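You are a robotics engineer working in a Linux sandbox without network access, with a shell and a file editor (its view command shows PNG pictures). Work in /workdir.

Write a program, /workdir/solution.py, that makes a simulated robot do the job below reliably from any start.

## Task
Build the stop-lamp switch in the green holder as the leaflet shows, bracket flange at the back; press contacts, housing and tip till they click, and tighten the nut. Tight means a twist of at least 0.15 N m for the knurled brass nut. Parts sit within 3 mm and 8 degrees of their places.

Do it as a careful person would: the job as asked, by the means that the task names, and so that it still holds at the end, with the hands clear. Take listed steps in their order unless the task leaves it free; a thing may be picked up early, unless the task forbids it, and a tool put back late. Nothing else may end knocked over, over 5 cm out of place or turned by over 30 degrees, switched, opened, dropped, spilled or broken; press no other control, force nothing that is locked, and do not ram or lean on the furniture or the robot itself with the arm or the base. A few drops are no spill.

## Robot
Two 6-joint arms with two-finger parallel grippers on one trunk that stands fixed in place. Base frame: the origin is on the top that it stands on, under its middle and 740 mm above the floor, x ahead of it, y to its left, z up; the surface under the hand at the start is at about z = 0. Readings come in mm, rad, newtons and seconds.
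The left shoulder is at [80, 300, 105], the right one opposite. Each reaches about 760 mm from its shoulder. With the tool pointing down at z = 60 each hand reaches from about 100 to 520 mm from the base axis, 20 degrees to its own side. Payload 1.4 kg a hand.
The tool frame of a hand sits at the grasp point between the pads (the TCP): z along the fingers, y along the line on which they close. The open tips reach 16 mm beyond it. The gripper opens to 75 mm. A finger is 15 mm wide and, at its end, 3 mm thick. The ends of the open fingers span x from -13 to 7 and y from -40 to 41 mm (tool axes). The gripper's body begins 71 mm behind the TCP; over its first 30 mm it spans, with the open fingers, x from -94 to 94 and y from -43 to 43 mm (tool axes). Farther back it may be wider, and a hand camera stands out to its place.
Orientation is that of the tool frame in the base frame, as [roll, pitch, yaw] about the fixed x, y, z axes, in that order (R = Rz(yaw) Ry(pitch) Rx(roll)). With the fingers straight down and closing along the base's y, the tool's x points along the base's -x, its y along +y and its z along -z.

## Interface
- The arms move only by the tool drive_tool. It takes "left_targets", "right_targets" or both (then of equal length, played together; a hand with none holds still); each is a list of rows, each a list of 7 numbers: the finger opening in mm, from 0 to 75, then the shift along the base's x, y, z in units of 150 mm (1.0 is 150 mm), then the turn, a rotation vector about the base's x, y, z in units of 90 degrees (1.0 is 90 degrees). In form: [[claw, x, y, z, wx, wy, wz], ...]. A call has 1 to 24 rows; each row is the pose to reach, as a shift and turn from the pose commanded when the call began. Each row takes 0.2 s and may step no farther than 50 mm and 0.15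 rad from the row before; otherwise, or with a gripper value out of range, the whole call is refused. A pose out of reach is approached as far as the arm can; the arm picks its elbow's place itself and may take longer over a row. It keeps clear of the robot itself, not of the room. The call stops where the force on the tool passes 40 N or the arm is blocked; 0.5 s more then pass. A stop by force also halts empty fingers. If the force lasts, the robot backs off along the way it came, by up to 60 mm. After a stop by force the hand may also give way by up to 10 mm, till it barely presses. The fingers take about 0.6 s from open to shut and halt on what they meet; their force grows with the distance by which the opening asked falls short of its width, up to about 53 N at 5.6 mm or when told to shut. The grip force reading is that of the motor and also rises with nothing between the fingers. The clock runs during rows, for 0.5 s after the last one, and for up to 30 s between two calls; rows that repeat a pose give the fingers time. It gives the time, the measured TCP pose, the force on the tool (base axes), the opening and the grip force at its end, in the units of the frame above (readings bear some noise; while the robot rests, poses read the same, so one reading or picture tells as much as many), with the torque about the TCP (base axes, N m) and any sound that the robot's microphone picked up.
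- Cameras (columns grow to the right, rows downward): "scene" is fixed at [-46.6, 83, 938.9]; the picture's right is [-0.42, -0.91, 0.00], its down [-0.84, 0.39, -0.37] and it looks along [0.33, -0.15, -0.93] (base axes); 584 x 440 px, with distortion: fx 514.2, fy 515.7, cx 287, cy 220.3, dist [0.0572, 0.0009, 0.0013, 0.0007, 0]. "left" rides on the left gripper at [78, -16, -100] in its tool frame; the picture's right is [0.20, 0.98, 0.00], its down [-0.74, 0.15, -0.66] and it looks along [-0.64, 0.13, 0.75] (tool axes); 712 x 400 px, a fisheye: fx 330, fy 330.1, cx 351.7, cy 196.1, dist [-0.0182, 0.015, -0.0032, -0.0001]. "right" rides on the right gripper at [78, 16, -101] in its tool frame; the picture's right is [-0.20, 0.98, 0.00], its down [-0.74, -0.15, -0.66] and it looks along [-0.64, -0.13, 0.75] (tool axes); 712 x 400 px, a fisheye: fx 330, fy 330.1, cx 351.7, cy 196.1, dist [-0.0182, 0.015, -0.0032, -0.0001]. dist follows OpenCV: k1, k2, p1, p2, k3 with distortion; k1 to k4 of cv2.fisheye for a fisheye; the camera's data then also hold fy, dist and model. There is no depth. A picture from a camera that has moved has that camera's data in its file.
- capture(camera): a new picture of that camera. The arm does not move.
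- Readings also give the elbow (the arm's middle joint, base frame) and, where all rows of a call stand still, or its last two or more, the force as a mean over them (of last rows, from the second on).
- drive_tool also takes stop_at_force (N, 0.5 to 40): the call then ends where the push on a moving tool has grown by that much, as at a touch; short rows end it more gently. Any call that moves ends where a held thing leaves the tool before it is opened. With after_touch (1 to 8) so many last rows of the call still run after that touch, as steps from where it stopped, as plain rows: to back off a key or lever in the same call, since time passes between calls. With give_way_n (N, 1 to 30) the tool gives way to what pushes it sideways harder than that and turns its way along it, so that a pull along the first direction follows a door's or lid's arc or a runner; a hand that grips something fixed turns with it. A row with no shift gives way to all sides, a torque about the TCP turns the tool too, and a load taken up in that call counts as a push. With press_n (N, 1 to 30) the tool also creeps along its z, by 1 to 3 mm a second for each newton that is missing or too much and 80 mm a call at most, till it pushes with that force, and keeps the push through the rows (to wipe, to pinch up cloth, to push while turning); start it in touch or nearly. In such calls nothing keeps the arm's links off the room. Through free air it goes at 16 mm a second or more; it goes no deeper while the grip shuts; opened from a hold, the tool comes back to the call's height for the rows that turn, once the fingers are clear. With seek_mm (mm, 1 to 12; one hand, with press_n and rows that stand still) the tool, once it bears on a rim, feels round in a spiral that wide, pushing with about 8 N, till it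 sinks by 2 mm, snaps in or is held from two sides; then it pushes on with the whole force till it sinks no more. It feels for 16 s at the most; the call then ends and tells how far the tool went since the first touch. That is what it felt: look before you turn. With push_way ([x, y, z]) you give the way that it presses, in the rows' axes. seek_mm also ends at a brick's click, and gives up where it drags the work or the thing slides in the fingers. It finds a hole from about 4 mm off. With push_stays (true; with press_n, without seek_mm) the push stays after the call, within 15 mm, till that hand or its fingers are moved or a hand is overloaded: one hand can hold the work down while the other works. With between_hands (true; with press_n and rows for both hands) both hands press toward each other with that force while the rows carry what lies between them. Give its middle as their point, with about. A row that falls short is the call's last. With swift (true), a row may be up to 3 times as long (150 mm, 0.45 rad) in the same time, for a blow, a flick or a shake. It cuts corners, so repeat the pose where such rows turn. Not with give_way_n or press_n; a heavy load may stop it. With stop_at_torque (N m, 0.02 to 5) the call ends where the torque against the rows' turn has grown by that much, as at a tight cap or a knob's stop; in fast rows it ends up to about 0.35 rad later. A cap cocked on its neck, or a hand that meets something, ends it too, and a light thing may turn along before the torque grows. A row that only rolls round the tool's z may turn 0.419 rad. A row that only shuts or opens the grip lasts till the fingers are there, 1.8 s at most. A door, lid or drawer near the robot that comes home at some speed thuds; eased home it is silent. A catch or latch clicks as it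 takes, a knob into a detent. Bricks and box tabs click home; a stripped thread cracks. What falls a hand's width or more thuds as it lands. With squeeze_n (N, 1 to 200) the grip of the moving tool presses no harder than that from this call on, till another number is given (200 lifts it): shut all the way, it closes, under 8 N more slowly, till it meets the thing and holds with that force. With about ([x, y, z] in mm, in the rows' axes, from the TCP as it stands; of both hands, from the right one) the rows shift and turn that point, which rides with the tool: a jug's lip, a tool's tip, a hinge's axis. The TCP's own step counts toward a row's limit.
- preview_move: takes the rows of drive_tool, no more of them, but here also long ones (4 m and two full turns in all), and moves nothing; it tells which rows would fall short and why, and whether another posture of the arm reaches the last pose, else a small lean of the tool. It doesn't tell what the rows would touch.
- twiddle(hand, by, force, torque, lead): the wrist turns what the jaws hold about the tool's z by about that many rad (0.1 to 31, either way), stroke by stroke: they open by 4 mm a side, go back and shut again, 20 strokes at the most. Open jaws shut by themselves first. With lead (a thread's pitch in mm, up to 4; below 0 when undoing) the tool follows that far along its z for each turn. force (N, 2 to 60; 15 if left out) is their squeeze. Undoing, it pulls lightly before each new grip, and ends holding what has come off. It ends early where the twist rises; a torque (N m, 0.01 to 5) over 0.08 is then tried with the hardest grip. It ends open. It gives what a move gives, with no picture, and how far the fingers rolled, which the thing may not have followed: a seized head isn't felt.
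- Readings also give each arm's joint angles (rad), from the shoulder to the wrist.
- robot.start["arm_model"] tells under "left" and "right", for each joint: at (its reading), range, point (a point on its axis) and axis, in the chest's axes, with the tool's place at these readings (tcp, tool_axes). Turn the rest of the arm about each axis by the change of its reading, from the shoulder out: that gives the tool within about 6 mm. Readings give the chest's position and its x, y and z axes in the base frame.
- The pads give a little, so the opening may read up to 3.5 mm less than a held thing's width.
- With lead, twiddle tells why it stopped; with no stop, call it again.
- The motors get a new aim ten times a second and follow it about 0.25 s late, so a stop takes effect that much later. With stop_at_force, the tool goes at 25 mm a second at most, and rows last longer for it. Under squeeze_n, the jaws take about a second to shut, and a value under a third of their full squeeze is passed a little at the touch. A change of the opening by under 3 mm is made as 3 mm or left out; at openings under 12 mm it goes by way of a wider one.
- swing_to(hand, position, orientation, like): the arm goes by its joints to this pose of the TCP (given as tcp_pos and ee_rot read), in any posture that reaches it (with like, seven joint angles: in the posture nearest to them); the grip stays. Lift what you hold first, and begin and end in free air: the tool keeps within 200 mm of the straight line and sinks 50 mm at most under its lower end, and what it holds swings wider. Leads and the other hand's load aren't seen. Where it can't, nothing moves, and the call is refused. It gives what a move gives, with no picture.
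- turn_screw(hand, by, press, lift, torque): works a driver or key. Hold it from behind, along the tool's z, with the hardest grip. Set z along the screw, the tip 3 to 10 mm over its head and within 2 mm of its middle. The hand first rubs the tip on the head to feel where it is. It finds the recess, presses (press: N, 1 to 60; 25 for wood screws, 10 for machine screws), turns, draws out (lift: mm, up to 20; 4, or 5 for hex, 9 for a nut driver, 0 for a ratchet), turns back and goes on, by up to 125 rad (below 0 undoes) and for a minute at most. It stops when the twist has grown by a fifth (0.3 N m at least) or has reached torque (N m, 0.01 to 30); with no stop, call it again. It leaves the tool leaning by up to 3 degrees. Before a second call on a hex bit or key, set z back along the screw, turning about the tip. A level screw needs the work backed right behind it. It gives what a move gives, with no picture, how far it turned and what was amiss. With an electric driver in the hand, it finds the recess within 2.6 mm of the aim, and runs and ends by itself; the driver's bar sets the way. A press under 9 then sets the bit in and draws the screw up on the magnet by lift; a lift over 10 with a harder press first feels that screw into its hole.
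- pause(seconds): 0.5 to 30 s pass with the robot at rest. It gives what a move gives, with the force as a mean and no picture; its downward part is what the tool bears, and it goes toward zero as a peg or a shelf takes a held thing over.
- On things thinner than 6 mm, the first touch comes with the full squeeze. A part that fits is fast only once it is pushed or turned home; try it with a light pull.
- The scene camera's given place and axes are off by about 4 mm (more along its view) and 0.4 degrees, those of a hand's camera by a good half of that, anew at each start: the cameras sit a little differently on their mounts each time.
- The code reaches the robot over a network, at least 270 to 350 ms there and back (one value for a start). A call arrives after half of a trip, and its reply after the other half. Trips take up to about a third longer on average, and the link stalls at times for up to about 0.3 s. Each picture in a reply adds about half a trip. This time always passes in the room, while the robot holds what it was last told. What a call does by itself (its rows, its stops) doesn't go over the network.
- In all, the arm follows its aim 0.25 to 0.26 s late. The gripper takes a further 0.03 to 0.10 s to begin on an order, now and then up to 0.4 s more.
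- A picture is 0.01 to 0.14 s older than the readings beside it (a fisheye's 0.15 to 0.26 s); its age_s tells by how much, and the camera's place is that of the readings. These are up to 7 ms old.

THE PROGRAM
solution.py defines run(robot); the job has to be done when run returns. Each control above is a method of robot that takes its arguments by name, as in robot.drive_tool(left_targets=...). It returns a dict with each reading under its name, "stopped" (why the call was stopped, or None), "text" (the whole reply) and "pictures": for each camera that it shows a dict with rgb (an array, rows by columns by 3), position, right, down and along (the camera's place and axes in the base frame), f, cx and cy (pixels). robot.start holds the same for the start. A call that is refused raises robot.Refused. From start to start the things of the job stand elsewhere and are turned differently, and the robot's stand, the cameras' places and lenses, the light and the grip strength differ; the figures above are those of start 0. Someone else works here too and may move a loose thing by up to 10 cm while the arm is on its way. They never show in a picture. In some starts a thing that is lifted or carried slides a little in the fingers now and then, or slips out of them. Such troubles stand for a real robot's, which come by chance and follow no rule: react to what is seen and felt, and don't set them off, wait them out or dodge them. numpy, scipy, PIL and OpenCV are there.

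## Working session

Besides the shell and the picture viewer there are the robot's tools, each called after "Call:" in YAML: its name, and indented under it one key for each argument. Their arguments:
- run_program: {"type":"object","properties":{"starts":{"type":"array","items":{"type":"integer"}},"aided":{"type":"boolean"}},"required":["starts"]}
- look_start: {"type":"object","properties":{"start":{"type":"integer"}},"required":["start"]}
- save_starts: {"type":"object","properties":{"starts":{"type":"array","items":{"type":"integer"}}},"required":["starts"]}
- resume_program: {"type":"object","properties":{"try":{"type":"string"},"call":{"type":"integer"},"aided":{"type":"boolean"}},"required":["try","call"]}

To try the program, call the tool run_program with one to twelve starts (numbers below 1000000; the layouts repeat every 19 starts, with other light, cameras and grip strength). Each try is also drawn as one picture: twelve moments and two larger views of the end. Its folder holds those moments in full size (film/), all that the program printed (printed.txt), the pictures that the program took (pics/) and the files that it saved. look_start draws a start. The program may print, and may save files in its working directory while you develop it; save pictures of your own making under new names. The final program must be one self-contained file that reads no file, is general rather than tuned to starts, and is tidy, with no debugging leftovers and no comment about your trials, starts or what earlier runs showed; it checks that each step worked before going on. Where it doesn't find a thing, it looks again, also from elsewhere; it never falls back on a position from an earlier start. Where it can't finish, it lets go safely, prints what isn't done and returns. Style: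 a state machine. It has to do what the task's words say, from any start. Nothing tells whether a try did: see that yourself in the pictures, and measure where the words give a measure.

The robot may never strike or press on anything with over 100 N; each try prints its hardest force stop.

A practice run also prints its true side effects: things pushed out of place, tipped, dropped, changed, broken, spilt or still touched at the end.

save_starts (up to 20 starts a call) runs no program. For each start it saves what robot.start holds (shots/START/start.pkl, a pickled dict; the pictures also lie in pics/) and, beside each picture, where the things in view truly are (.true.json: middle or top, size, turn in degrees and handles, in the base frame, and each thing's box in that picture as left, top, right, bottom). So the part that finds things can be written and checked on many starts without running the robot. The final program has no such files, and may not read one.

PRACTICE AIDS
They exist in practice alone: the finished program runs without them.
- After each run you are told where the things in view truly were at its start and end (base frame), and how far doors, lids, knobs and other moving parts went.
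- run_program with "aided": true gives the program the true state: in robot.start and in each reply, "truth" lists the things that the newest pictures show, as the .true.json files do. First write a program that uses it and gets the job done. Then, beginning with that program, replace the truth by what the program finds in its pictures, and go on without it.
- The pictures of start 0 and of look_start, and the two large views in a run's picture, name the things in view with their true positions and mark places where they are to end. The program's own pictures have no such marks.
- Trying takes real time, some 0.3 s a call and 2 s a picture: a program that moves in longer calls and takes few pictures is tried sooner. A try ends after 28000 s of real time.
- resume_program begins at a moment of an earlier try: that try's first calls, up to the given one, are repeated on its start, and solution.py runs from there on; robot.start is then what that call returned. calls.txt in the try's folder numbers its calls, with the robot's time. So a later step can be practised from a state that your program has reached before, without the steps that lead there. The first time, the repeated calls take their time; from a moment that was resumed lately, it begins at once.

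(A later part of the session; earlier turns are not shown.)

Call:
run_program:
  starts: [94,95,96,97,98,100,101,102,103,104,105,118]

```text
start 94: the program ran to its end; ended at 1467 s after 848 calls; force stops 0; side effects: none; picture: runs/042_start94/film.png
truly, at the start (base frame, mm): white terminal base middle [181.0, 17.0, 14.0], turned 120.0 degrees; steel spring middle [328.0, 25.0, 7.0], turned -5.0 degrees; yellow slider middle [215.0, -53.0, 8.0], turned 30.0 degrees; black plunger middle [420.0, -226.0, 20.0], turned 122.0 degrees; pedal bracket middle [100.0, -88.0, 2.0], turned 9.0 degrees; steel washer middle [263.0, -247.0, 18.0], turned -90.0 degrees; brass contact middle [263.0, 97.0, 20.0], turned -90.0 degrees; blue switch housing middle [337.0, -345.0, 26.0], turned 56.0 degrees; knurled brass nut middle [358.0, -218.0, 5.0], turned 10.0 degrees; red rubber tip middle [343.0, 73.0, 6.0], turned -78.0 degrees; fifth switch plunger middle [405.0, 286.0, 31.0], slid to 0.0 (shut 0.0, open 8.0); white door switch middle [402.0, 287.0, 8.0], turned -20.0 degrees; sixth switch plunger middle [406.0, 225.0, 31.0], slid to 0.0 (shut 0.0, open 8.0); third switch plunger middle [325.0, 286.0, 31.0], slid to 0.0 (shut 0.0, open 8.0); white door switch middle [402.0, 224.0, 8.0], turned 7.0 degrees; white door switch middle [322.0, 287.0, 8.0], turned -20.0 degrees
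truly, at the end (base frame, mm): white terminal base middle [318.0, -80.0, 25.0], turned 89.0 degrees; black plunger middle [319.0, -80.0, 69.0], turned 133.0 degrees; pedal bracket middle [320.0, -81.0, 51.0], turned -95.0 degrees; steel washer middle [318.0, -81.0, 63.0], turned -109.0 degrees; blue switch housing middle [318.0, -80.0, 51.0], turned 89.0 degrees; knurled brass nut middle [318.0, -80.0, 69.0], turned 120.0 degrees; red rubber tip middle [319.0, -80.0, 88.0], turned -93.0 degrees; first switch plunger middle [246.0, 289.0, 31.0], slid to 0.0 (shut 0.0, open 8.0); white door switch middle [242.0, 289.0, 8.0], turned 13.0 degrees; third switch plunger middle [325.0, 286.0, 31.0], slid to 0.0 (shut 0.0, open 8.0); white door switch middle [322.0, 287.0, 8.0], turned -20.0 degrees; second switch plunger middle [246.0, 224.0, 31.0], slid to 0.0 (shut 0.0, open 8.0); white door switch middle [242.0, 224.0, 8.0], turned 1.0 degrees; fourth switch plunger middle [326.0, 224.0, 31.0], slid to 0.0 (shut 0.0, open 8.0); white door switch middle [322.0, 224.0, 8.0], turned -4.0 degrees; fifth switch plunger middle [405.0, 286.0, 31.0], slid to 0.0 (shut 0.0, open 8.0)
truly, parts that move: fifth switch plunger slides from 0 (shut) to 8 (open) mm: 0 at the start, 0 to 0 on the way, 0 at the end; sixth switch plunger slides from 0 (shut) to 8 (open) mm: 0 at the start, 0 to 0 on the way, 0 at the end; third switch plunger slides from 0 (shut) to 8 (open) mm: 0 at the start, 0 to 0 on the way, 0 at the end; first switch plunger slides from 0 (shut) to 8 (open) mm: 0 at the start, 0 to 0 on the way, 0 at the end; second switch plunger slides from 0 (shut) to 8 (open) mm: 0 at the start, 0 to 0 on the way, 0 at the end; fourth switch plunger slides from 0 (shut) to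 8 (open) mm: 0 at the start, 0 to 0 on the way, 0 at the end
nut: tightened with 0.20 N m
The switch is built.

start 95: the program ran to its end; ended at 1742 s after 720 calls; force stops 0; side effects: none; picture: runs/042_start95/film.png
truly, at the start (base frame, mm): white terminal base middle [326.0, 42.0, 14.0], turned -48.0 degrees; steel spring middle [312.0, -24.0, 7.0], turned 172.0 degrees; yellow slider middle [349.0, -142.0, 8.0], turned -131.0 degrees; black plunger middle [297.0, -14.0, 20.0], turned -107.0 degrees; pedal bracket middle [216.0, -108.0, 2.0], turned 18.0 degrees; steel washer middle [265.0, -223.0, 6.0], turned -98.0 degrees; blue switch housing middle [300.0, -320.0, 26.0], turned 179.0 degrees; knurled brass nut middle [157.0, -307.0, 5.0], turned -72.0 degrees; red rubber tip middle [428.0, -273.0, 6.0], turned 157.0 degrees; fifth switch plunger middle [405.0, 286.0, 31.0], slid to 0.0 (shut 0.0, open 8.0); white door switch middle [402.0, 287.0, 8.0], turned -20.0 degrees; sixth switch plunger middle [406.0, 225.0, 31.0], slid to 0.0 (shut 0.0, open 8.0); third switch plunger middle [325.0, 286.0, 31.0], slid to 0.0 (shut 0.0, open 8.0); white door switch middle [402.0, 224.0, 8.0], turned 7.0 degrees; white door switch middle [322.0, 287.0, 8.0], turned -20.0 degrees; fourth switch plunger middle [326.0, 224.0, 31.0], slid to 0.0 (shut 0.0, open 8.0)
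truly, at the end (base frame, mm): white terminal base middle [318.0, -80.0, 25.0], turned 90.0 degrees; black plunger middle [317.0, -80.0, 69.0], turned 176.0 degrees; pedal bracket middle [320.0, -80.0, 51.0], turned -87.0 degrees; steel washer middle [317.0, -80.0, 63.0], turned -93.0 degrees; blue switch housing middle [318.0, -80.0, 50.0], turned -90.0 degrees; knurled brass nut middle [157.0, -307.0, 5.0], turned -72.0 degrees; red rubber tip middle [428.0, -273.0, 6.0], turned 157.0 degrees; first switch plunger middle [246.0, 289.0, 31.0], slid to 0.0 (shut 0.0, open 8.0); white door switch middle [242.0, 289.0, 8.0], turned 13.0 degrees; third switch plunger middle [325.0, 286.0, 31.0], slid to 0.0 (shut 0.0, open 8.0); white door switch middle [322.0, 287.0, 8.0], turned -20.0 degrees; second switch plunger middle [246.0, 224.0, 31.0], slid to 0.0 (shut 0.0, open 8.0); white door switch middle [242.0, 224.0, 8.0], turned 1.0 degrees; fourth switch plunger middle [326.0, 224.0, 31.0], slid to 0.0 (shut 0.0, open 8.0); white door switch middle [322.0, 224.0, 8.0], turned -4.0 degrees; fifth switch plunger middle [405.0, 286.0, 31.0], slid to 0.0 (shut 0.0, open 8.0)
truly, parts that move: fifth switch plunger slides from 0 (shut) to 8 (open) mm: 0 at the start, 0 to 0 on the way, 0 at the end; sixth switch plunger slides from 0 (shut) to 8 (open) mm: 0 at the start, 0 to 0 on the way, 0 at the end; third switch plunger slides from 0 (shut) to 8 (open) mm: 0 at the start, 0 to 0 on the way, 0 at the end; fourth switch plunger slides from 0 (shut) to 8 (open) mm: 0 at the start, 0 to 0 on the way, 0 at the end; first switch plunger slides from 0 (shut) to 8 (open) mm: 0 at the start, 0 to 0 on the way, 0 at the end; second switch plunger slides from 0 (shut) to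 8 (open) mm: 0 at the start, 0 to 0 on the way, 0 at the end
spring: it isn't where it was
nut: no grip fits
nut: no grip fits
nut: no grip fits
nut: no grip fits
nut: no grip fits
nut: no grip fits
nut: no grip fits
nut: no grip fits
nut: no grip fits
nut: no grip fits
nut: no grip fits
nut: no grip fits
Not done: nut, tip

start 96: the program ran to its end; ended at 1424 s after 765 calls; force stops 0; side effects: none; picture: runs/042_start96/film.png
truly, at the start (base frame, mm): white terminal base middle [363.0, -43.0, 14.0], turned 69.0 degrees; steel spring middle [358.0, 44.0, 7.0], turned 178.0 degrees; yellow slider middle [410.0, 160.0, 8.0], turned -40.0 degrees; black plunger middle [309.0, -36.0, 28.0], turned -43.0 degrees; pedal bracket middle [106.0, -115.0, 2.0], turned 40.0 degrees; steel washer middle [270.0, -228.0, 6.0], turned -99.0 degrees; brass contact middle [263.0, 97.0, 20.0], turned -90.0 degrees; brass contact middle [263.0, 59.0, 20.0], turned -90.0 degrees; blue switch housing middle [247.0, -88.0, 26.0], turned -145.0 degrees; knurled brass nut middle [326.0, -176.0, 5.0], turned 153.0 degrees; red rubber tip middle [317.0, -325.0, 6.0], turned 109.0 degrees; fifth switch plunger middle [405.0, 286.0, 31.0], slid to 0.0 (shut 0.0, open 8.0); white door switch middle [402.0, 287.0, 8.0], turned -20.0 degrees; sixth switch plunger middle [406.0, 225.0, 31.0], slid to 0.0 (shut 0.0, open 8.0); third switch plunger middle [325.0, 286.0, 31.0], slid to 0.0 (shut 0.0, open 8.0); white door switch middle [402.0, 224.0, 8.0], turned 7.0 degrees
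truly, at the end (base frame, mm): white terminal base middle [318.0, -80.0, 25.0], turned 88.0 degrees; black plunger middle [318.0, -80.0, 69.0], turned -110.0 degrees; pedal bracket middle [320.0, -80.0, 51.0], turned -96.0 degrees; steel washer middle [318.0, -80.0, 63.0], turned -66.0 degrees; blue switch housing middle [318.0, -80.0, 51.0], turned -92.0 degrees; knurled brass nut middle [318.0, -80.0, 69.0], turned 25.0 degrees; red rubber tip middle [318.0, -80.0, 88.0], turned 79.0 degrees; first switch plunger middle [246.0, 289.0, 31.0], slid to 0.0 (shut 0.0, open 8.0); white door switch middle [242.0, 289.0, 8.0], turned 13.0 degrees; third switch plunger middle [325.0, 286.0, 31.0], slid to 0.0 (shut 0.0, open 8.0); white door switch middle [322.0, 287.0, 8.0], turned -20.0 degrees; second switch plunger middle [246.0, 224.0, 31.0], slid to 0.0 (shut 0.0, open 8.0); white door switch middle [242.0, 224.0, 8.0], turned 1.0 degrees; fourth switch plunger middle [326.0, 224.0, 31.0], slid to 0.0 (shut 0.0, open 8.0); white door switch middle [322.0, 224.0, 8.0], turned -4.0 degrees; fifth switch plunger middle [405.0, 286.0, 31.0], slid to 0.0 (shut 0.0, open 8.0)
truly, parts that move: fifth switch plunger slides from 0 (shut) to 8 (open) mm: 0 at the start, 0 to 0 on the way, 0 at the end; sixth switch plunger slides from 0 (shut) to 8 (open) mm: 0 at the start, 0 to 0 on the way, 0 at the end; third switch plunger slides from 0 (shut) to 8 (open) mm: 0 at the start, 0 to 0 on the way, 0 at the end; first switch plunger slides from 0 (shut) to 8 (open) mm: 0 at the start, 0 to 0 on the way, 0 at the end; second switch plunger slides from 0 (shut) to 8 (open) mm: 0 at the start, 0 to 0 on the way, 0 at the end; fourth switch plunger slides from 0 (shut) to 8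 (open) mm: 0 at the start, 0 to 0 on the way, 0 at the end
nut: tightened with 0.22 N m
The switch is built.

start 97: the program ran to its end; ended at 1516 s after 868 calls; force stops 0; side effects: none; picture: runs/042_start97/film.png
truly, at the start (base frame, mm): white terminal base middle [392.0, -111.0, 14.0], turned 80.0 degrees; steel spring middle [425.0, 156.0, 7.0], turned 83.0 degrees; yellow slider middle [355.0, -7.0, 8.0], turned -172.0 degrees; black plunger middle [351.0, 110.0, 20.0], turned -56.0 degrees; pedal bracket middle [211.0, -85.0, 2.0], turned 139.0 degrees; steel washer middle [267.0, -226.0, 6.0], turned -91.0 degrees; brass contact middle [263.0, 97.0, 20.0], turned -90.0 degrees; blue switch housing middle [260.0, -80.0, 26.0], turned 94.0 degrees; knurled brass nut middle [333.0, -313.0, 5.0], turned 168.0 degrees; red rubber tip middle [154.0, -129.0, 6.0], turned -37.0 degrees; fifth switch plunger middle [405.0, 286.0, 31.0], slid to 0.0 (shut 0.0, open 8.0); white door switch middle [402.0, 287.0, 8.0], turned -20.0 degrees; sixth switch plunger middle [406.0, 225.0, 31.0], slid to 0.0 (shut 0.0, open 8.0); third switch plunger middle [325.0, 286.0, 31.0], slid to 0.0 (shut 0.0, open 8.0); white door switch middle [402.0, 224.0, 8.0], turned 7.0 degrees; white door switch middle [322.0, 287.0, 8.0], turned -20.0 degrees
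truly, at the end (base frame, mm): white terminal base middle [318.0, -80.0, 25.0], turned 89.0 degrees; black plunger middle [318.0, -80.0, 69.0], turned -79.0 degrees; pedal bracket middle [320.0, -80.0, 51.0], turned -96.0 degrees; steel washer middle [318.0, -80.0, 63.0], turned -109.0 degrees; blue switch housing middle [318.0, -80.0, 51.0], turned 89.0 degrees; knurled brass nut middle [318.0, -80.0, 69.0], turned 80.0 degrees; red rubber tip middle [318.0, -80.0, 88.0], turned 143.0 degrees; first switch plunger middle [246.0, 289.0, 31.0], slid to 0.0 (shut 0.0, open 8.0); white door switch middle [242.0, 289.0, 8.0], turned 13.0 degrees; third switch plunger middle [325.0, 286.0, 31.0], slid to 0.0 (shut 0.0, open 8.0); white door switch middle [322.0, 287.0, 8.0], turned -20.0 degrees; second switch plunger middle [246.0, 224.0, 31.0], slid to 0.0 (shut 0.0, open 8.0); white door switch middle [242.0, 224.0, 8.0], turned 1.0 degrees; fourth switch plunger middle [326.0, 224.0, 31.0], slid to 0.0 (shut 0.0, open 8.0); white door switch middle [322.0, 224.0, 8.0], turned -4.0 degrees; fifth switch plunger middle [405.0, 286.0, 31.0], slid to 0.0 (shut 0.0, open 8.0)
truly, parts that move: fifth switch plunger slides from 0 (shut) to 8 (open) mm: 0 at the start, 0 to 0 on the way, 0 at the end; sixth switch plunger slides from 0 (shut) to 8 (open) mm: 0 at the start, 0 to 0 on the way, 0 at the end; third switch plunger slides from 0 (shut) to 8 (open) mm: 0 at the start, 0 to 0 on the way, 0 at the end; first switch plunger slides from 0 (shut) to 8 (open) mm: 0 at the start, 0 to 0 on the way, 0 at the end; second switch plunger slides from 0 (shut) to 8 (open) mm: 0 at the start, 0 to 0 on the way, 0 at the end; fourth switch plunger slides from 0 (shut) to 8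 (open) mm: 0 at the start, 0 to 0 on the way, 0 at the end
nut: tightened with 0.22 N m
The switch is built.

start 98: the program ran to its end; ended at 1471 s after 829 calls; force stops 0; side effects: none; picture: runs/042_start98/film.png
truly, at the start (base frame, mm): white terminal base middle [186.0, -186.0, 14.0], turned -16.0 degrees; steel spring middle [255.0, -49.0, 7.0], turned -43.0 degrees; yellow slider middle [213.0, 143.0, 8.0], turned 58.0 degrees; black plunger middle [409.0, -145.0, 20.0], turned -74.0 degrees; pedal bracket middle [321.0, 13.0, 2.0], turned -171.0 degrees; steel washer middle [261.0, -227.0, 6.0], turned -88.0 degrees; brass contact middle [263.0, 97.0, 20.0], turned -90.0 degrees; blue switch housing middle [390.0, 104.0, 26.0], turned -85.0 degrees; knurled brass nut middle [314.0, -338.0, 5.0], turned 99.0 degrees; red rubber tip middle [334.0, 101.0, 6.0], turned 12.0 degrees; fifth switch plunger middle [405.0, 286.0, 31.0], slid to 0.0 (shut 0.0, open 8.0); white door switch middle [402.0, 287.0, 8.0], turned -20.0 degrees; sixth switch plunger middle [406.0, 225.0, 31.0], slid to 0.0 (shut 0.0, open 8.0); third switch plunger middle [325.0, 286.0, 31.0], slid to 0.0 (shut 0.0, open 8.0); white door switch middle [402.0, 224.0, 8.0], turned 7.0 degrees; white door switch middle [322.0, 287.0, 8.0], turned -20.0 degrees
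truly, at the end (base frame, mm): white terminal base middle [318.0, -80.0, 25.0], turned 90.0 degrees; black plunger middle [318.0, -79.0, 69.0], turned -73.0 degrees; pedal bracket middle [320.0, -80.0, 51.0], turned -95.0 degrees; steel washer middle [318.0, -80.0, 63.0], turned -70.0 degrees; blue switch housing middle [318.0, -80.0, 51.0], turned -90.0 degrees; knurled brass nut middle [318.0, -80.0, 69.0], turned 44.0 degrees; red rubber tip middle [318.0, -79.0, 88.0], turned 150.0 degrees; first switch plunger middle [246.0, 289.0, 31.0], slid to 0.0 (shut 0.0, open 8.0); white door switch middle [242.0, 289.0, 8.0], turned 13.0 degrees; third switch plunger middle [325.0, 286.0, 31.0], slid to 0.0 (shut 0.0, open 8.0); white door switch middle [322.0, 287.0, 8.0], turned -20.0 degrees; second switch plunger middle [246.0, 224.0, 31.0], slid to 0.0 (shut 0.0, open 8.0); white door switch middle [242.0, 224.0, 8.0], turned 1.0 degrees; fourth switch plunger middle [326.0, 224.0, 31.0], slid to 0.0 (shut 0.0, open 8.0); white door switch middle [322.0, 224.0, 8.0], turned -4.0 degrees; fifth switch plunger middle [405.0, 286.0, 31.0], slid to 0.0 (shut 0.0, open 8.0)
truly, parts that move: fifth switch plunger slides from 0 (shut) to 8 (open) mm: 0 at the start, 0 to 0 on the way, 0 at the end; sixth switch plunger slides from 0 (shut) to 8 (open) mm: 0 at the start, 0 to 0 on the way, 0 at the end; third switch plunger slides from 0 (shut) to 8 (open) mm: 0 at the start, 0 to 0 on the way, 0 at the end; first switch plunger slides from 0 (shut) to 8 (open) mm: 0 at the start, 0 to 0 on the way, 0 at the end; second switch plunger slides from 0 (shut) to 8 (open) mm: 0 at the start, 0 to 0 on the way, 0 at the end; fourth switch plunger slides from 0 (shut) to 8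 (open) mm: 0 at the start, 0 to 0 on the way, 0 at the end
nut: tightened with 0.21 N m
The switch is built.

start 100: the program ran to its end; ended at 1425 s after 786 calls; force stops 0; side effects: none; picture: runs/042_start100/film.png
truly, at the start (base frame, mm): white terminal base middle [337.0, -140.0, 14.0], turned 148.0 degrees; steel spring middle [325.0, 17.0, 7.0], turned -159.0 degrees; yellow slider middle [308.0, -311.0, 8.0], turned 25.0 degrees; black plunger middle [331.0, -229.0, 20.0], turned -83.0 degrees; pedal bracket middle [240.0, -131.0, 2.0], turned -159.0 degrees; steel washer middle [261.0, -213.0, 6.0], turned -82.0 degrees; brass contact middle [263.0, 97.0, 20.0], turned -90.0 degrees; brass contact middle [263.0, 59.0, 20.0], turned -90.0 degrees; blue switch housing middle [192.0, 2.0, 26.0], turned 12.0 degrees; knurled brass nut middle [378.0, -209.0, 5.0], turned -85.0 degrees; red rubber tip middle [385.0, -381.0, 6.0], turned -154.0 degrees; fifth switch plunger middle [405.0, 286.0, 31.0], slid to 0.0 (shut 0.0, open 8.0); white door switch middle [402.0, 287.0, 8.0], turned -20.0 degrees; sixth switch plunger middle [406.0, 225.0, 31.0], slid to 0.0 (shut 0.0, open 8.0); third switch plunger middle [325.0, 286.0, 31.0], slid to 0.0 (shut 0.0, open 8.0); white door switch middle [402.0, 224.0, 8.0], turned 7.0 degrees
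truly, at the end (base frame, mm): white terminal base middle [318.0, -80.0, 25.0], turned 90.0 degrees; black plunger middle [319.0, -80.0, 69.0], turned -75.0 degrees; pedal bracket middle [320.0, -80.0, 51.0], turned -94.0 degrees; steel washer middle [318.0, -80.0, 63.0], turned -69.0 degrees; blue switch housing middle [318.0, -80.0, 51.0], turned 90.0 degrees; knurled brass nut middle [318.0, -80.0, 69.0], turned 47.0 degrees; red rubber tip middle [319.0, -80.0, 88.0], turned 100.0 degrees; white door switch middle [322.0, 287.0, 8.0], turned -20.0 degrees; leaflet middle [557.0, 430.0, 133.0], turned -90.0 degrees; leaflet middle [559.0, -71.0, 133.0], turned -106.0 degrees
truly, parts that move: fifth switch plunger slides from 0 (shut) to 8 (open) mm: 0 at the start, 0 to 0 on the way, 0 at the end; sixth switch plunger slides from 0 (shut) to 8 (open) mm: 0 at the start, 0 to 0 on the way, 0 at the end; third switch plunger slides from 0 (shut) to 8 (open) mm: 0 at the start, 0 to 0 on the way, 0 at the end; first switch plunger slides from 0 (shut) to 8 (open) mm: 0 at the start, 0 to 0 on the way, 0 at the end; second switch plunger slides from 0 (shut) to 8 (open) mm: 0 at the start, 0 to 0 on the way, 0 at the end; fourth switch plunger slides from 0 (shut) to 8 (open) mm: 0 at the start, 0 to 0 on the way, 0 at the end
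nut: tightened with 0.29 N m
The switch is built.

start 101: the program ran to its end; ended at 1402 s after 751 calls; force stops 0; side effects: none; picture: runs/042_start101/film.png
truly, at the start (base frame, mm): white terminal base middle [345.0, 119.0, 14.0], turned -23.0 degrees; steel spring middle [279.0, 172.0, 7.0], turned 12.0 degrees; yellow slider middle [76.0, 24.0, 8.0], turned -22.0 degrees; black plunger middle [173.0, -118.0, 20.0], turned -170.0 degrees; pedal bracket middle [96.0, -122.0, 2.0], turned 20.0 degrees; steel washer middle [213.0, -247.0, 18.0], turned -90.0 degrees; blue switch housing middle [323.0, -260.0, 26.0], turned 56.0 degrees; knurled brass nut middle [278.0, -139.0, 5.0], turned -159.0 degrees; red rubber tip middle [267.0, -296.0, 6.0], turned 91.0 degrees; fifth switch plunger middle [355.0, 286.0, 31.0], slid to 0.0 (shut 0.0, open 8.0); white door switch middle [352.0, 287.0, 8.0], turned -20.0 degrees; sixth switch plunger middle [356.0, 225.0, 31.0], slid to 0.0 (shut 0.0, open 8.0); white door switch middle [352.0, 224.0, 8.0], turned 7.0 degrees; leaflet middle [513.0, -189.0, 133.0], turned -94.0 degrees; third switch plunger middle [275.0, 286.0, 31.0], slid to 0.0 (shut 0.0, open 8.0); white door switch middle [272.0, 287.0, 8.0], turned -20.0 degrees
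truly, at the end (base frame, mm): white terminal base middle [268.0, -80.0, 25.0], turned -91.0 degrees; black plunger middle [268.0, -80.0, 69.0], turned 101.0 degrees; pedal bracket middle [270.0, -80.0, 51.0], turned -95.0 degrees; steel washer middle [268.0, -80.0, 63.0], turned -69.0 degrees; blue switch housing middle [268.0, -80.0, 51.0], turned 89.0 degrees; knurled brass nut middle [268.0, -80.0, 69.0], turned -168.0 degrees; red rubber tip middle [268.0, -80.0, 88.0], turned 46.0 degrees; third switch plunger middle [275.0, 286.0, 31.0], slid to 0.0 (shut 0.0, open 8.0); white door switch middle [272.0, 287.0, 8.0], turned -20.0 degrees; white door switch middle [192.0, 289.0, 8.0], turned 13.0 degrees; fifth switch plunger middle [355.0, 286.0, 31.0], slid to 0.0 (shut 0.0, open 8.0); fourth switch plunger middle [276.0, 224.0, 31.0], slid to 0.0 (shut 0.0, open 8.0); white door switch middle [352.0, 287.0, 8.0], turned -20.0 degrees; white door switch middle [272.0, 224.0, 8.0], turned -4.0 degrees; white door switch middle [192.0, 224.0, 8.0], turned 1.0 degrees; sixth switch plunger middle [356.0, 225.0, 31.0], slid to 0.0 (shut 0.0, open 8.0)
truly, parts that move: fifth switch plunger slides from 0 (shut) to 8 (open) mm: 0 at the start, 0 to 0 on the way, 0 at the end; sixth switch plunger slides from 0 (shut) to 8 (open) mm: 0 at the start, 0 to 0 on the way, 0 at the end; third switch plunger slides from 0 (shut) to 8 (open) mm: 0 at the start, 0 to 0 on the way, 0 at the end; fourth switch plunger slides from 0 (shut) to 8 (open) mm: 0 at the start, 0 to 0 on the way, 0 at the end; first switch plunger slides from 0 (shut) to 8 (open) mm: 0 at the start, 0 to 0 on the way, 0 at the end; second switch plunger slides from 0 (shut) to 8 (open) mm: 0 at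 the start, 0 to 0 on the way, 0 at the end
nut: tightened with 0.20 N m
The switch is built.

start 102: the program ran to its end; ended at 1514 s after 835 calls; force stops 0; side effects: none; picture: runs/042_start102/film.png
truly, at the start (base frame, mm): white terminal base middle [137.0, 34.0, 14.0], turned 5.0 degrees; steel spring middle [370.0, -63.0, 7.0], turned -131.0 degrees; yellow slider middle [363.0, 79.0, 8.0], turned 59.0 degrees; black plunger middle [247.0, 180.0, 20.0], turned -62.0 degrees; pedal bracket middle [165.0, -180.0, 2.0], turned 136.0 degrees; steel washer middle [264.0, -210.0, 6.0], turned -87.0 degrees; blue switch housing middle [246.0, -88.0, 26.0], turned 48.0 degrees; knurled brass nut middle [332.0, -282.0, 5.0], turned -93.0 degrees; red rubber tip middle [340.0, 12.0, 6.0], turned 91.0 degrees; fifth switch plunger middle [405.0, 286.0, 31.0], slid to 0.0 (shut 0.0, open 8.0); white door switch middle [402.0, 287.0, 8.0], turned -20.0 degrees; sixth switch plunger middle [406.0, 225.0, 31.0], slid to 0.0 (shut 0.0, open 8.0); third switch plunger middle [325.0, 286.0, 31.0], slid to 0.0 (shut 0.0, open 8.0); white door switch middle [402.0, 224.0, 8.0], turned 7.0 degrees; white door switch middle [322.0, 287.0, 8.0], turned -20.0 degrees; fourth switch plunger middle [326.0, 224.0, 31.0], slid to 0.0 (shut 0.0, open 8.0)
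truly, at the end (base frame, mm): white terminal base middle [318.0, -80.0, 25.0], turned -90.0 degrees; black plunger middle [318.0, -79.0, 69.0], turned -104.0 degrees; pedal bracket middle [319.0, -80.0, 51.0], turned -91.0 degrees; steel washer middle [318.0, -80.0, 63.0], turned 110.0 degrees; blue switch housing middle [318.0, -80.0, 51.0], turned 90.0 degrees; knurled brass nut middle [318.0, -80.0, 69.0], turned 153.0 degrees; red rubber tip middle [318.0, -79.0, 88.0], turned 32.0 degrees; white door switch middle [242.0, 289.0, 8.0], turned 13.0 degrees; white door switch middle [322.0, 287.0, 8.0], turned -20.0 degrees; white door switch middle [242.0, 224.0, 8.0], turned 1.0 degrees; white door switch middle [322.0, 224.0, 8.0], turned -4.0 degrees; white door switch middle [402.0, 287.0, 8.0], turned -20.0 degrees; white door switch middle [402.0, 224.0, 8.0], turned 7.0 degrees; leaflet middle [557.0, 430.0, 133.0], turned -90.0 degrees; leaflet middle [539.0, -157.0, 133.0], turned -88.0 degrees
truly, parts that move: fifth switch plunger slides from 0 (shut) to 8 (open) mm: 0 at the start, 0 to 0 on the way, 0 at the end; sixth switch plunger slides from 0 (shut) to 8 (open) mm: 0 at the start, 0 to 0 on the way, 0 at the end; third switch plunger slides from 0 (shut) to 8 (open) mm: 0 at the start, 0 to 0 on the way, 0 at the end; fourth switch plunger slides from 0 (shut) to 8 (open) mm: 0 at the start, 0 to 0 on the way, 0 at the end; first switch plunger slides from 0 (shut) to 8 (open) mm: 0 at the start, 0 to 0 on the way, 0 at the end; second switch plunger slides from 0 (shut) to 8 (open) mm: 0 at the start, 0 to 0 on the way, 0 at the end
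nut: tightened with 0.21 N m
The switch is built.

start 103: the program ran to its end; ended at 1447 s after 802 calls; force stops 0; side effects: none; picture: runs/042_start103/film.png
truly, at the start (base frame, mm): white terminal base middle [381.0, -145.0, 14.0], turned 73.0 degrees; yellow slider middle [238.0, -59.0, 8.0], turned 90.0 degrees; black plunger middle [277.0, -165.0, 25.0], turned 65.0 degrees; pedal bracket middle [128.0, -170.0, 2.0], turned -97.0 degrees; steel washer middle [263.0, -246.0, 18.0], turned -91.0 degrees; brass contact middle [263.0, 97.0, 20.0], turned -90.0 degrees; blue switch housing middle [313.0, -315.0, 26.0], turned 113.0 degrees; knurled brass nut middle [164.0, -72.0, 5.0], turned -149.0 degrees; red rubber tip middle [330.0, -257.0, 6.0], turned 143.0 degrees; fifth switch plunger middle [405.0, 286.0, 31.0], slid to 0.0 (shut 0.0, open 8.0); white door switch middle [402.0, 287.0, 8.0], turned -20.0 degrees; sixth switch plunger middle [406.0, 225.0, 31.0], slid to 0.0 (shut 0.0, open 8.0); third switch plunger middle [325.0, 286.0, 31.0], slid to 0.0 (shut 0.0, open 8.0); white door switch middle [402.0, 224.0, 8.0], turned 7.0 degrees; white door switch middle [322.0, 287.0, 8.0], turned -20.0 degrees; fourth switch plunger middle [326.0, 224.0, 31.0], slid to 0.0 (shut 0.0, open 8.0)
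truly, at the end (base frame, mm): white terminal base middle [318.0, -80.0, 25.0], turned 89.0 degrees; black plunger middle [318.0, -80.0, 69.0], turned -75.0 degrees; pedal bracket middle [319.0, -80.0, 51.0], turned -94.0 degrees; steel washer middle [317.0, -80.0, 63.0], turned -120.0 degrees; blue switch housing middle [318.0, -80.0, 51.0], turned 89.0 degrees; knurled brass nut middle [318.0, -80.0, 69.0], turned -98.0 degrees; red rubber tip middle [318.0, -80.0, 88.0], turned 65.0 degrees; first switch plunger middle [246.0, 289.0, 31.0], slid to 0.0 (shut 0.0, open 8.0); white door switch middle [242.0, 289.0, 8.0], turned 13.0 degrees; third switch plunger middle [325.0, 286.0, 31.0], slid to 0.0 (shut 0.0, open 8.0); white door switch middle [322.0, 287.0, 8.0], turned -20.0 degrees; second switch plunger middle [246.0, 224.0, 31.0], slid to 0.0 (shut 0.0, open 8.0); white door switch middle [242.0, 224.0, 8.0], turned 1.0 degrees; fourth switch plunger middle [326.0, 224.0, 31.0], slid to 0.0 (shut 0.0, open 8.0); white door switch middle [322.0, 224.0, 8.0], turned -4.0 degrees; fifth switch plunger middle [405.0, 286.0, 31.0], slid to 0.0 (shut 0.0, open 8.0)
truly, parts that move: fifth switch plunger slides from 0 (shut) to 8 (open) mm: 0 at the start, 0 to 0 on the way, 0 at the end; sixth switch plunger slides from 0 (shut) to 8 (open) mm: 0 at the start, 0 to 0 on the way, 0 at the end; third switch plunger slides from 0 (shut) to 8 (open) mm: 0 at the start, 0 to 0 on the way, 0 at the end; fourth switch plunger slides from 0 (shut) to 8 (open) mm: 0 at the start, 0 to 0 on the way, 0 at the end; first switch plunger slides from 0 (shut) to 8 (open) mm: 0 at the start, 0 to 0 on the way, 0 at the end; second switch plunger slides from 0 (shut) to 8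 (open) mm: 0 at the start, 0 to 0 on the way, 0 at the end
nut: stopped in row 10 (right hand): the held thing left the tool; the commanded pose is now the measured one
nut: tightened with 0.20 N m
tip: it isn't where it was
The switch is built.

start 104: the program ran to its end; ended at 1415 s after 747 calls; force stops 0; side effects: none; picture: runs/042_start104/film.png
truly, at the start (base frame, mm): white terminal base middle [243.0, 171.0, 14.0], turned 35.0 degrees; steel spring middle [325.0, 124.0, 7.0], turned 8.0 degrees; yellow slider middle [177.0, 44.0, 8.0], turned -138.0 degrees; black plunger middle [331.0, -12.0, 20.0], turned -156.0 degrees; pedal bracket middle [285.0, -192.0, 17.0], turned -47.0 degrees; steel washer middle [263.0, -247.0, 18.0], turned -90.0 degrees; brass contact middle [263.0, 97.0, 20.0], turned -90.0 degrees; blue switch housing middle [159.0, -251.0, 26.0], turned -142.0 degrees; knurled brass nut middle [416.0, -218.0, 5.0], turned 135.0 degrees; red rubber tip middle [346.0, 70.0, 6.0], turned -24.0 degrees; fifth switch plunger middle [405.0, 286.0, 31.0], slid to 0.0 (shut 0.0, open 8.0); white door switch middle [402.0, 287.0, 8.0], turned -20.0 degrees; sixth switch plunger middle [406.0, 225.0, 31.0], slid to 0.0 (shut 0.0, open 8.0); third switch plunger middle [325.0, 286.0, 31.0], slid to 0.0 (shut 0.0, open 8.0); white door switch middle [402.0, 224.0, 8.0], turned 7.0 degrees; white door switch middle [322.0, 287.0, 8.0], turned -20.0 degrees
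truly, at the end (base frame, mm): white terminal base middle [318.0, -80.0, 25.0], turned 90.0 degrees; black plunger middle [318.0, -80.0, 69.0], turned 140.0 degrees; pedal bracket middle [320.0, -80.0, 51.0], turned -93.0 degrees; steel washer middle [318.0, -80.0, 63.0], turned -82.0 degrees; blue switch housing middle [318.0, -80.0, 51.0], turned -90.0 degrees; knurled brass nut middle [318.0, -80.0, 69.0], turned 80.0 degrees; red rubber tip middle [318.0, -80.0, 88.0], turned 97.0 degrees; first switch plunger middle [246.0, 289.0, 31.0], slid to 0.0 (shut 0.0, open 8.0); white door switch middle [242.0, 289.0, 8.0], turned 13.0 degrees; third switch plunger middle [325.0, 286.0, 31.0], slid to 0.0 (shut 0.0, open 8.0); white door switch middle [322.0, 287.0, 8.0], turned -20.0 degrees; second switch plunger middle [246.0, 224.0, 31.0], slid to 0.0 (shut 0.0, open 8.0); white door switch middle [242.0, 224.0, 8.0], turned 1.0 degrees; fourth switch plunger middle [326.0, 224.0, 31.0], slid to 0.0 (shut 0.0, open 8.0); white door switch middle [322.0, 224.0, 8.0], turned -4.0 degrees; fifth switch plunger middle [405.0, 286.0, 31.0], slid to 0.0 (shut 0.0, open 8.0)
truly, parts that move: fifth switch plunger slides from 0 (shut) to 8 (open) mm: 0 at the start, 0 to 0 on the way, 0 at the end; sixth switch plunger slides from 0 (shut) to 8 (open) mm: 0 at the start, 0 to 0 on the way, 0 at the end; third switch plunger slides from 0 (shut) to 8 (open) mm: 0 at the start, 0 to 0 on the way, 0 at the end; first switch plunger slides from 0 (shut) to 8 (open) mm: 0 at the start, 0 to 0 on the way, 0 at the end; second switch plunger slides from 0 (shut) to 8 (open) mm: 0 at the start, 0 to 0 on the way, 0 at the end; fourth switch plunger slides from 0 (shut) to 8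 (open) mm: 0 at the start, 0 to 0 on the way, 0 at the end
nut: tightened with 0.22 N m
The switch is built.

start 105: the program ran to its end; ended at 1675 s after 969 calls; force stops 0; side effects: none; picture: runs/042_start105/film.png
truly, at the start (base frame, mm): white terminal base middle [137.0, -133.0, 14.0], turned -171.0 degrees; yellow slider middle [149.0, 71.0, 8.0], turned 91.0 degrees; black plunger middle [405.0, -180.0, 20.0], turned -51.0 degrees; pedal bracket middle [319.0, -175.0, 2.0], turned -159.0 degrees; steel washer middle [263.0, -247.0, 18.0], turned -90.0 degrees; brass contact middle [263.0, 97.0, 20.0], turned -90.0 degrees; blue switch housing middle [170.0, -219.0, 26.0], turned 40.0 degrees; knurled brass nut middle [228.0, -126.0, 5.0], turned 160.0 degrees; red rubber tip middle [334.0, -249.0, 6.0], turned -4.0 degrees; fifth switch plunger middle [405.0, 286.0, 31.0], slid to 0.0 (shut 0.0, open 8.0); white door switch middle [402.0, 287.0, 8.0], turned -20.0 degrees; sixth switch plunger middle [406.0, 225.0, 31.0], slid to 0.0 (shut 0.0, open 8.0); third switch plunger middle [325.0, 286.0, 31.0], slid to 0.0 (shut 0.0, open 8.0); white door switch middle [402.0, 224.0, 8.0], turned 7.0 degrees; white door switch middle [322.0, 287.0, 8.0], turned -20.0 degrees; fourth switch plunger middle [326.0, 224.0, 31.0], slid to 0.0 (shut 0.0, open 8.0)
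truly, at the end (base frame, mm): white terminal base middle [318.0, -80.0, 25.0], turned 89.0 degrees; black plunger middle [318.0, -80.0, 69.0], turned -51.0 degrees; pedal bracket middle [320.0, -80.0, 51.0], turned -94.0 degrees; steel washer middle [318.0, -80.0, 63.0], turned 147.0 degrees; blue switch housing middle [318.0, -80.0, 51.0], turned 89.0 degrees; knurled brass nut middle [318.0, -80.0, 69.0], turned -95.0 degrees; red rubber tip middle [318.0, -80.0, 88.0], turned -94.0 degrees; white door switch middle [242.0, 289.0, 8.0], turned 13.0 degrees; white door switch middle [322.0, 287.0, 8.0], turned -20.0 degrees; white door switch middle [242.0, 224.0, 8.0], turned 1.0 degrees; white door switch middle [322.0, 224.0, 8.0], turned -4.0 degrees; white door switch middle [402.0, 287.0, 8.0], turned -20.0 degrees; white door switch middle [402.0, 224.0, 8.0], turned 7.0 degrees; leaflet middle [557.0, 430.0, 133.0], turned -90.0 degrees; leaflet middle [568.0, -77.0, 133.0], turned -82.0 degrees
truly, parts that move: fifth switch plunger slides from 0 (shut) to 8 (open) mm: 0 at the start, 0 to 0 on the way, 0 at the end; sixth switch plunger slides from 0 (shut) to 8 (open) mm: 0 at the start, 0 to 0 on the way, 0 at the end; third switch plunger slides from 0 (shut) to 8 (open) mm: 0 at the start, 0 to 0 on the way, 0 at the end; fourth switch plunger slides from 0 (shut) to 8 (open) mm: 0 at the start, 0 to 0 on the way, 0 at the end; first switch plunger slides from 0 (shut) to 8 (open) mm: 0 at the start, 0 to 0 on the way, 0 at the end; second switch plunger slides from 0 (shut) to 8 (open) mm: 0 at the start, 0 to 0 on the way, 0 at the end
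washer: it stops short of its seat
nut: tightened with 0.20 N m
The switch is built.

start 118: the program ran to its end; ended at 1475 s after 820 calls; force stops 0; side effects: none; picture: runs/042_start118/film.png
truly, at the start (base frame, mm): white terminal base middle [259.0, -76.0, 14.0], turned -100.0 degrees; steel spring middle [449.0, 103.0, 7.0], turned -69.0 degrees; yellow slider middle [339.0, 132.0, 8.0], turned -16.0 degrees; black plunger middle [318.0, -292.0, 20.0], turned -94.0 degrees; pedal bracket middle [157.0, -112.0, 2.0], turned -68.0 degrees; steel washer middle [263.0, -247.0, 18.0], turned -90.0 degrees; blue switch housing middle [274.0, -378.0, 26.0], turned -118.0 degrees; knurled brass nut middle [350.0, -153.0, 5.0], turned -120.0 degrees; red rubber tip middle [375.0, 8.0, 6.0], turned -87.0 degrees; fifth switch plunger middle [405.0, 286.0, 31.0], slid to 0.0 (shut 0.0, open 8.0); white door switch middle [402.0, 287.0, 8.0], turned -20.0 degrees; sixth switch plunger middle [406.0, 225.0, 31.0], slid to 0.0 (shut 0.0, open 8.0); third switch plunger middle [325.0, 286.0, 31.0], slid to 0.0 (shut 0.0, open 8.0); white door switch middle [402.0, 224.0, 8.0], turned 7.0 degrees; white door switch middle [322.0, 287.0, 8.0], turned -20.0 degrees; fourth switch plunger middle [326.0, 224.0, 31.0], slid to 0.0 (shut 0.0, open 8.0)
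truly, at the end (base frame, mm): white terminal base middle [318.0, -80.0, 25.0], turned -90.0 degrees; black plunger middle [318.0, -81.0, 69.0], turned 164.0 degrees; pedal bracket middle [319.0, -80.0, 51.0], turned -92.0 degrees; steel washer middle [318.0, -81.0, 63.0], turned 38.0 degrees; blue switch housing middle [318.0, -80.0, 51.0], turned 90.0 degrees; knurled brass nut middle [318.0, -80.0, 69.0], turned 154.0 degrees; red rubber tip middle [318.0, -80.0, 88.0], turned -162.0 degrees; first switch plunger middle [246.0, 289.0, 31.0], slid to 0.0 (shut 0.0, open 8.0); white door switch middle [242.0, 289.0, 8.0], turned 13.0 degrees; third switch plunger middle [325.0, 286.0, 31.0], slid to 0.0 (shut 0.0, open 8.0); white door switch middle [322.0, 287.0, 8.0], turned -20.0 degrees; second switch plunger middle [246.0, 224.0, 31.0], slid to 0.0 (shut 0.0, open 8.0); white door switch middle [242.0, 224.0, 8.0], turned 1.0 degrees; fourth switch plunger middle [326.0, 224.0, 31.0], slid to 0.0 (shut 0.0, open 8.0); white door switch middle [322.0, 224.0, 8.0], turned -4.0 degrees; fifth switch plunger middle [405.0, 286.0, 31.0], slid to 0.0 (shut 0.0, open 8.0)
truly, parts that move: fifth switch plunger slides from 0 (shut) to 8 (open) mm: 0 at the start, 0 to 0 on the way, 0 at the end; sixth switch plunger slides from 0 (shut) to 8 (open) mm: 0 at the start, 0 to 0 on the way, 0 at the end; third switch plunger slides from 0 (shut) to 8 (open) mm: 0 at the start, 0 to 0 on the way, 0 at the end; fourth switch plunger slides from 0 (shut) to 8 (open) mm: 0 at the start, 0 to 0 on the way, 0 at the end; first switch plunger slides from 0 (shut) to 8 (open) mm: 0 at the start, 0 to 0 on the way, 0 at the end; second switch plunger slides from 0 (shut) to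 8 (open) mm: 0 at the start, 0 to 0 on the way, 0 at the end
nut: tightened with 0.21 N m
The switch is built.
```

```bash
cd /workdir; awk '/== find nut/{f=1} f' runs/042_start95/log.txt | cut -c1-170 | head -30; grep -E "holder|errors|wall|survey" runs/042_start95/log.txt | head; ls runs/042_start95/ck | tail -30; cat dev.py | head -60
```

```text
[554] == find nut t=1016 cpu=174 mem=273
[554] way inf 9793 1418
[554] TROUBLE shove no grip fits
[554] == recover nut t=1016 cpu=213 mem=273
[556] == audit nut t=1016 cpu=213 mem=273
[562] check washer 0.86 1.0 110 (-0.1 -0.3 -0.5 | -1.2 -1.1 0.0) <-0.5 -0.5 61.9 t2 y0>
[562] == find nut t=1066 cpu=214 mem=273
[565] locate nut 6 [(0.75, '<-160.4 -227.0 -0.0 t0 y0>'), (0.25, '<-283.4 -367.5 11.7 t90 y164>'), (0.2, '<-241.2 -367.3 11.7 t90 y165>')]
[570] inspect nut 0.75 <-159.9 -226.7 -0.0 t0 y0>
[570] way inf 9792 1417
[570] TROUBLE shove no grip fits
[570] == recover nut t=1086 cpu=247 mem=273
[572] == audit nut t=1086 cpu=247 mem=273
[577] check washer 0.83 1.0 103 (0.0 0.3 -0.1 | -0.0 -0.1 0.0) <-0.4 0.2 62.3 t0 y0>
[577] == find nut t=1130 cpu=248 mem=273
[579] locate nut 3 [(0.74, '<-160.4 -226.8 -0.0 t0 y0>'), (0.24, '<-275.4 -365.8 11.7 t90 y167>'), (0.14, '<185.1 -183.7 11.7 t90 y-165>')]
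[584] inspect nut 0.77 <-160.3 -227.0 -0.0 t0 y0>
[584] way inf 9793 1418
[584] TROUBLE shove no grip fits
[584] == recover nut t=1147 cpu=287 mem=273
[586] == audit nut t=1180 cpu=287 mem=273
[592] check washer 0.8 1.0 103 (0.0 0.1 -0.3 | 0.2 -0.7 0.0) <-0.4 -0.1 62.1 t1 y0>
[592] == find nut t=1198 cpu=289 mem=273
[595] locate nut 3 [(0.74, '<-160.4 -226.8 -0.0 t0 y0>'), (0.19, '<-243.2 -366.2 11.7 t90 y176>'), (0.13, '<189.1 -184.2 11.7 t90 y174>')]
[600] inspect nut 0.76 <-159.9 -226.4 -0.0 t0 y0>
[600] way inf 9792 1417
[600] TROUBLE shove no grip fits
[600] == recover nut t=1218 cpu=319 mem=273
[602] == audit nut t=1249 cpu=319 mem=273
[606] register right 1 0.91 1058 (-1.2 1.9 -0.4 | -0.3 -0.3 -0.2)
[5] holder (319.5 -66.7 -0.0 | 0.0 0.0 -0.0) 3
[21] errors left 8 [ 0.2  0.5 -0.3 -0.8  1.2  0.2  0.4 -0.5 -0.6 -0.1 -0.  -1.8 -0.4 -1.4 -0.  -0.9  1.6]
[50] errors right 8 [ 0.1  0.   0.2  0.5  0.4 -0.9  0.1 -0.3  0.1  0.3  0.2 -0.4  0.1 -0.9 -0.2  0.9  1.8]
[68] == survey base t=133 cpu=18 mem=262
0635_nut_find.pkl
0642_nut_plan.pkl
0642_nut_recover.pkl
0642_nut_shove.pkl
0644_nut_audit.pkl
0650_nut_find.pkl
0658_nut_plan.pkl
0658_nut_recover.pkl
0658_nut_shove.pkl
0660_nut_audit.pkl
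0664_nut_find.pkl
0671_nut_plan.pkl
0671_nut_recover.pkl
0671_nut_shove.pkl
0673_nut_audit.pkl
0679_nut_find.pkl
0687_nut_plan.pkl
0687_nut_recover.pkl
0687_nut_shove.pkl
0689_nut_audit.pkl
0693_nut_find.pkl
0700_nut_plan.pkl
0700_nut_recover.pkl
0700_nut_shove.pkl
0702_nut_audit.pkl
0708_nut_find.pkl
0716_nut_give_up.pkl
0716_nut_park.pkl
0716_nut_plan.pkl
0716_nut_shove.pkl
import glob,pickle,json,sys,time
for f in sorted(glob.glob('/workdir/src/*.py'))+['/workdir/exp/devtail.py']: exec(compile(open(f).read(),f,'exec'))
from tools import grid
Dev.logname='/dev/stdout';Dev.snaps=False
def note(*a): print(*a)
def truth(n):
    T={}
    for f in glob.glob(f'/workdir/shots/{n%19}/pics/*.true.json'):
        for t in json.load(open(f))['things']: T[t['name'].split()[-1] if 'switch plunger' not in t['name'] else 'x']=t
    return T
def trace(*a): pass
def traces(path):
    f=open(path,'rb');L=[]
    while True:
        try: L.append(pickle.load(f))
        except EOFError: return L
def plot(series,w=1200,h=190,step=5):
    im=np.full((h,w,3),255,np.uint8);lo=min(np.min(s) for s,_ in series);hi=max(np.max(s) for s,_ in series)
    Y=lambda v:h-6-(v-lo)/(hi-lo+1e-9)*(h-12)
    for g in np.arange(np.ceil(lo/step)*step,hi,step): cv2.line(im,(0,int(Y(g))),(w,int(Y(g))),(200,200,200) if g else (120,120,120),1)
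    for s,c in series:
        P=np.int32(np.c_[np.linspace(6,w-6,len(s)),Y(np.array(s))]*8);cv2.polylines(im,[P],False,c,1,cv2.LINE_AA,3)
        for p in P: cv2.circle(im,tuple(map(int,p)),14,c,-1,cv2.LINE_AA,3)
    im[-1]=0;return im
def bundle(make, p0, obs, free_pose=(0.6,0.01), it=6, reaches=(3,2.5,2,1.6,1.6,1.6), sd=1.0):
    """obs: list of (views, place, others); fits params of make(params)->Shape (same point count not needed)."""
    p=np.array(p0,float); places=[o[1] for o in obs]
    for reach in reaches:
        S=make(p); rows=[];rhs=[];n=len(p);N=n+6*len(obs)
        D=[]
        for k in range(n):
            q=p.copy();q[k]+=0.01;D.append(make(q))
        ag=[]
        for j,(views,_,others) in enumerate(obs):
            T=places[j]
            for v in views:
                eye=carry(inverse(T),v.eye);P,Tn=S.edges(eye)
                dP=[]
                for Sk in D:
                    Pk=Sk.edges(eye)[0]
                    if len(Pk)!=len(P): Pk=Pk[cKDTree(Pk).query(P)[1]];dd=(Pk-P)/0.01;dd[np.linalg.norm(dd,axis=1)>2]=0
                    else: dd=(Pk-P)/0.01
                    dP.append(dd)
                keep=~S.hides(P,eye)&v.shows(v.project(carry(T,P)))&~v.hidden(carry(T,P),others)
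                if keep.sum()<4: continue
                w,off,wt,sl,cl=edge_terms(v,T,P[keep],Tn[keep],reach)
                R=np.zeros((len(w),N))
                for k in range(n): R[:,k]=((dP[k][keep]@T[:3,:3].T)*sl).sum(1)
                R[:,n+6*j:n+6*j+6]=np.c_[sl,np.cross(w-T[:3,3],sl)]
                s=np.sqrt(wt)/0.6;rows.append(R*s[:,None]);rhs.append(off*s);ag.append(np.mean(cl*(np.abs(off)<.8)))
        A=np.vstack(rows);b=np.concatenate(rhs);H=A.T@A;g=A.T@b
        H[:n,:n]+=np.eye(n)/sd**2;g[:n]-=(p-p0)/sd**2
        for j in range(len(obs)):
            F=free_pose if isinstance(free_pose,np.ndarray) else stiffness(*free_pose);s=slice(n+6*j,n+6*j+6);H[s,s]+=F;g[s]-=F@gap(places[j],obs[j][1])
        x=np.linalg.solve(H,g);p=p+x[:n];places=[nudged(T,x[n+6*j:n+6*j+6]) for j,T in enumerate(places)]
    print('params',p.round(2),'\n    sd',np.sqrt(np.diag(np.linalg.inv(H))[:n]).round(2),'agree %.2f'%np.mean(ag))
    return p,places
class Stub:
    start=None; Refused=Exception
def fingers_on(v,fing,c,half,size=450):
```

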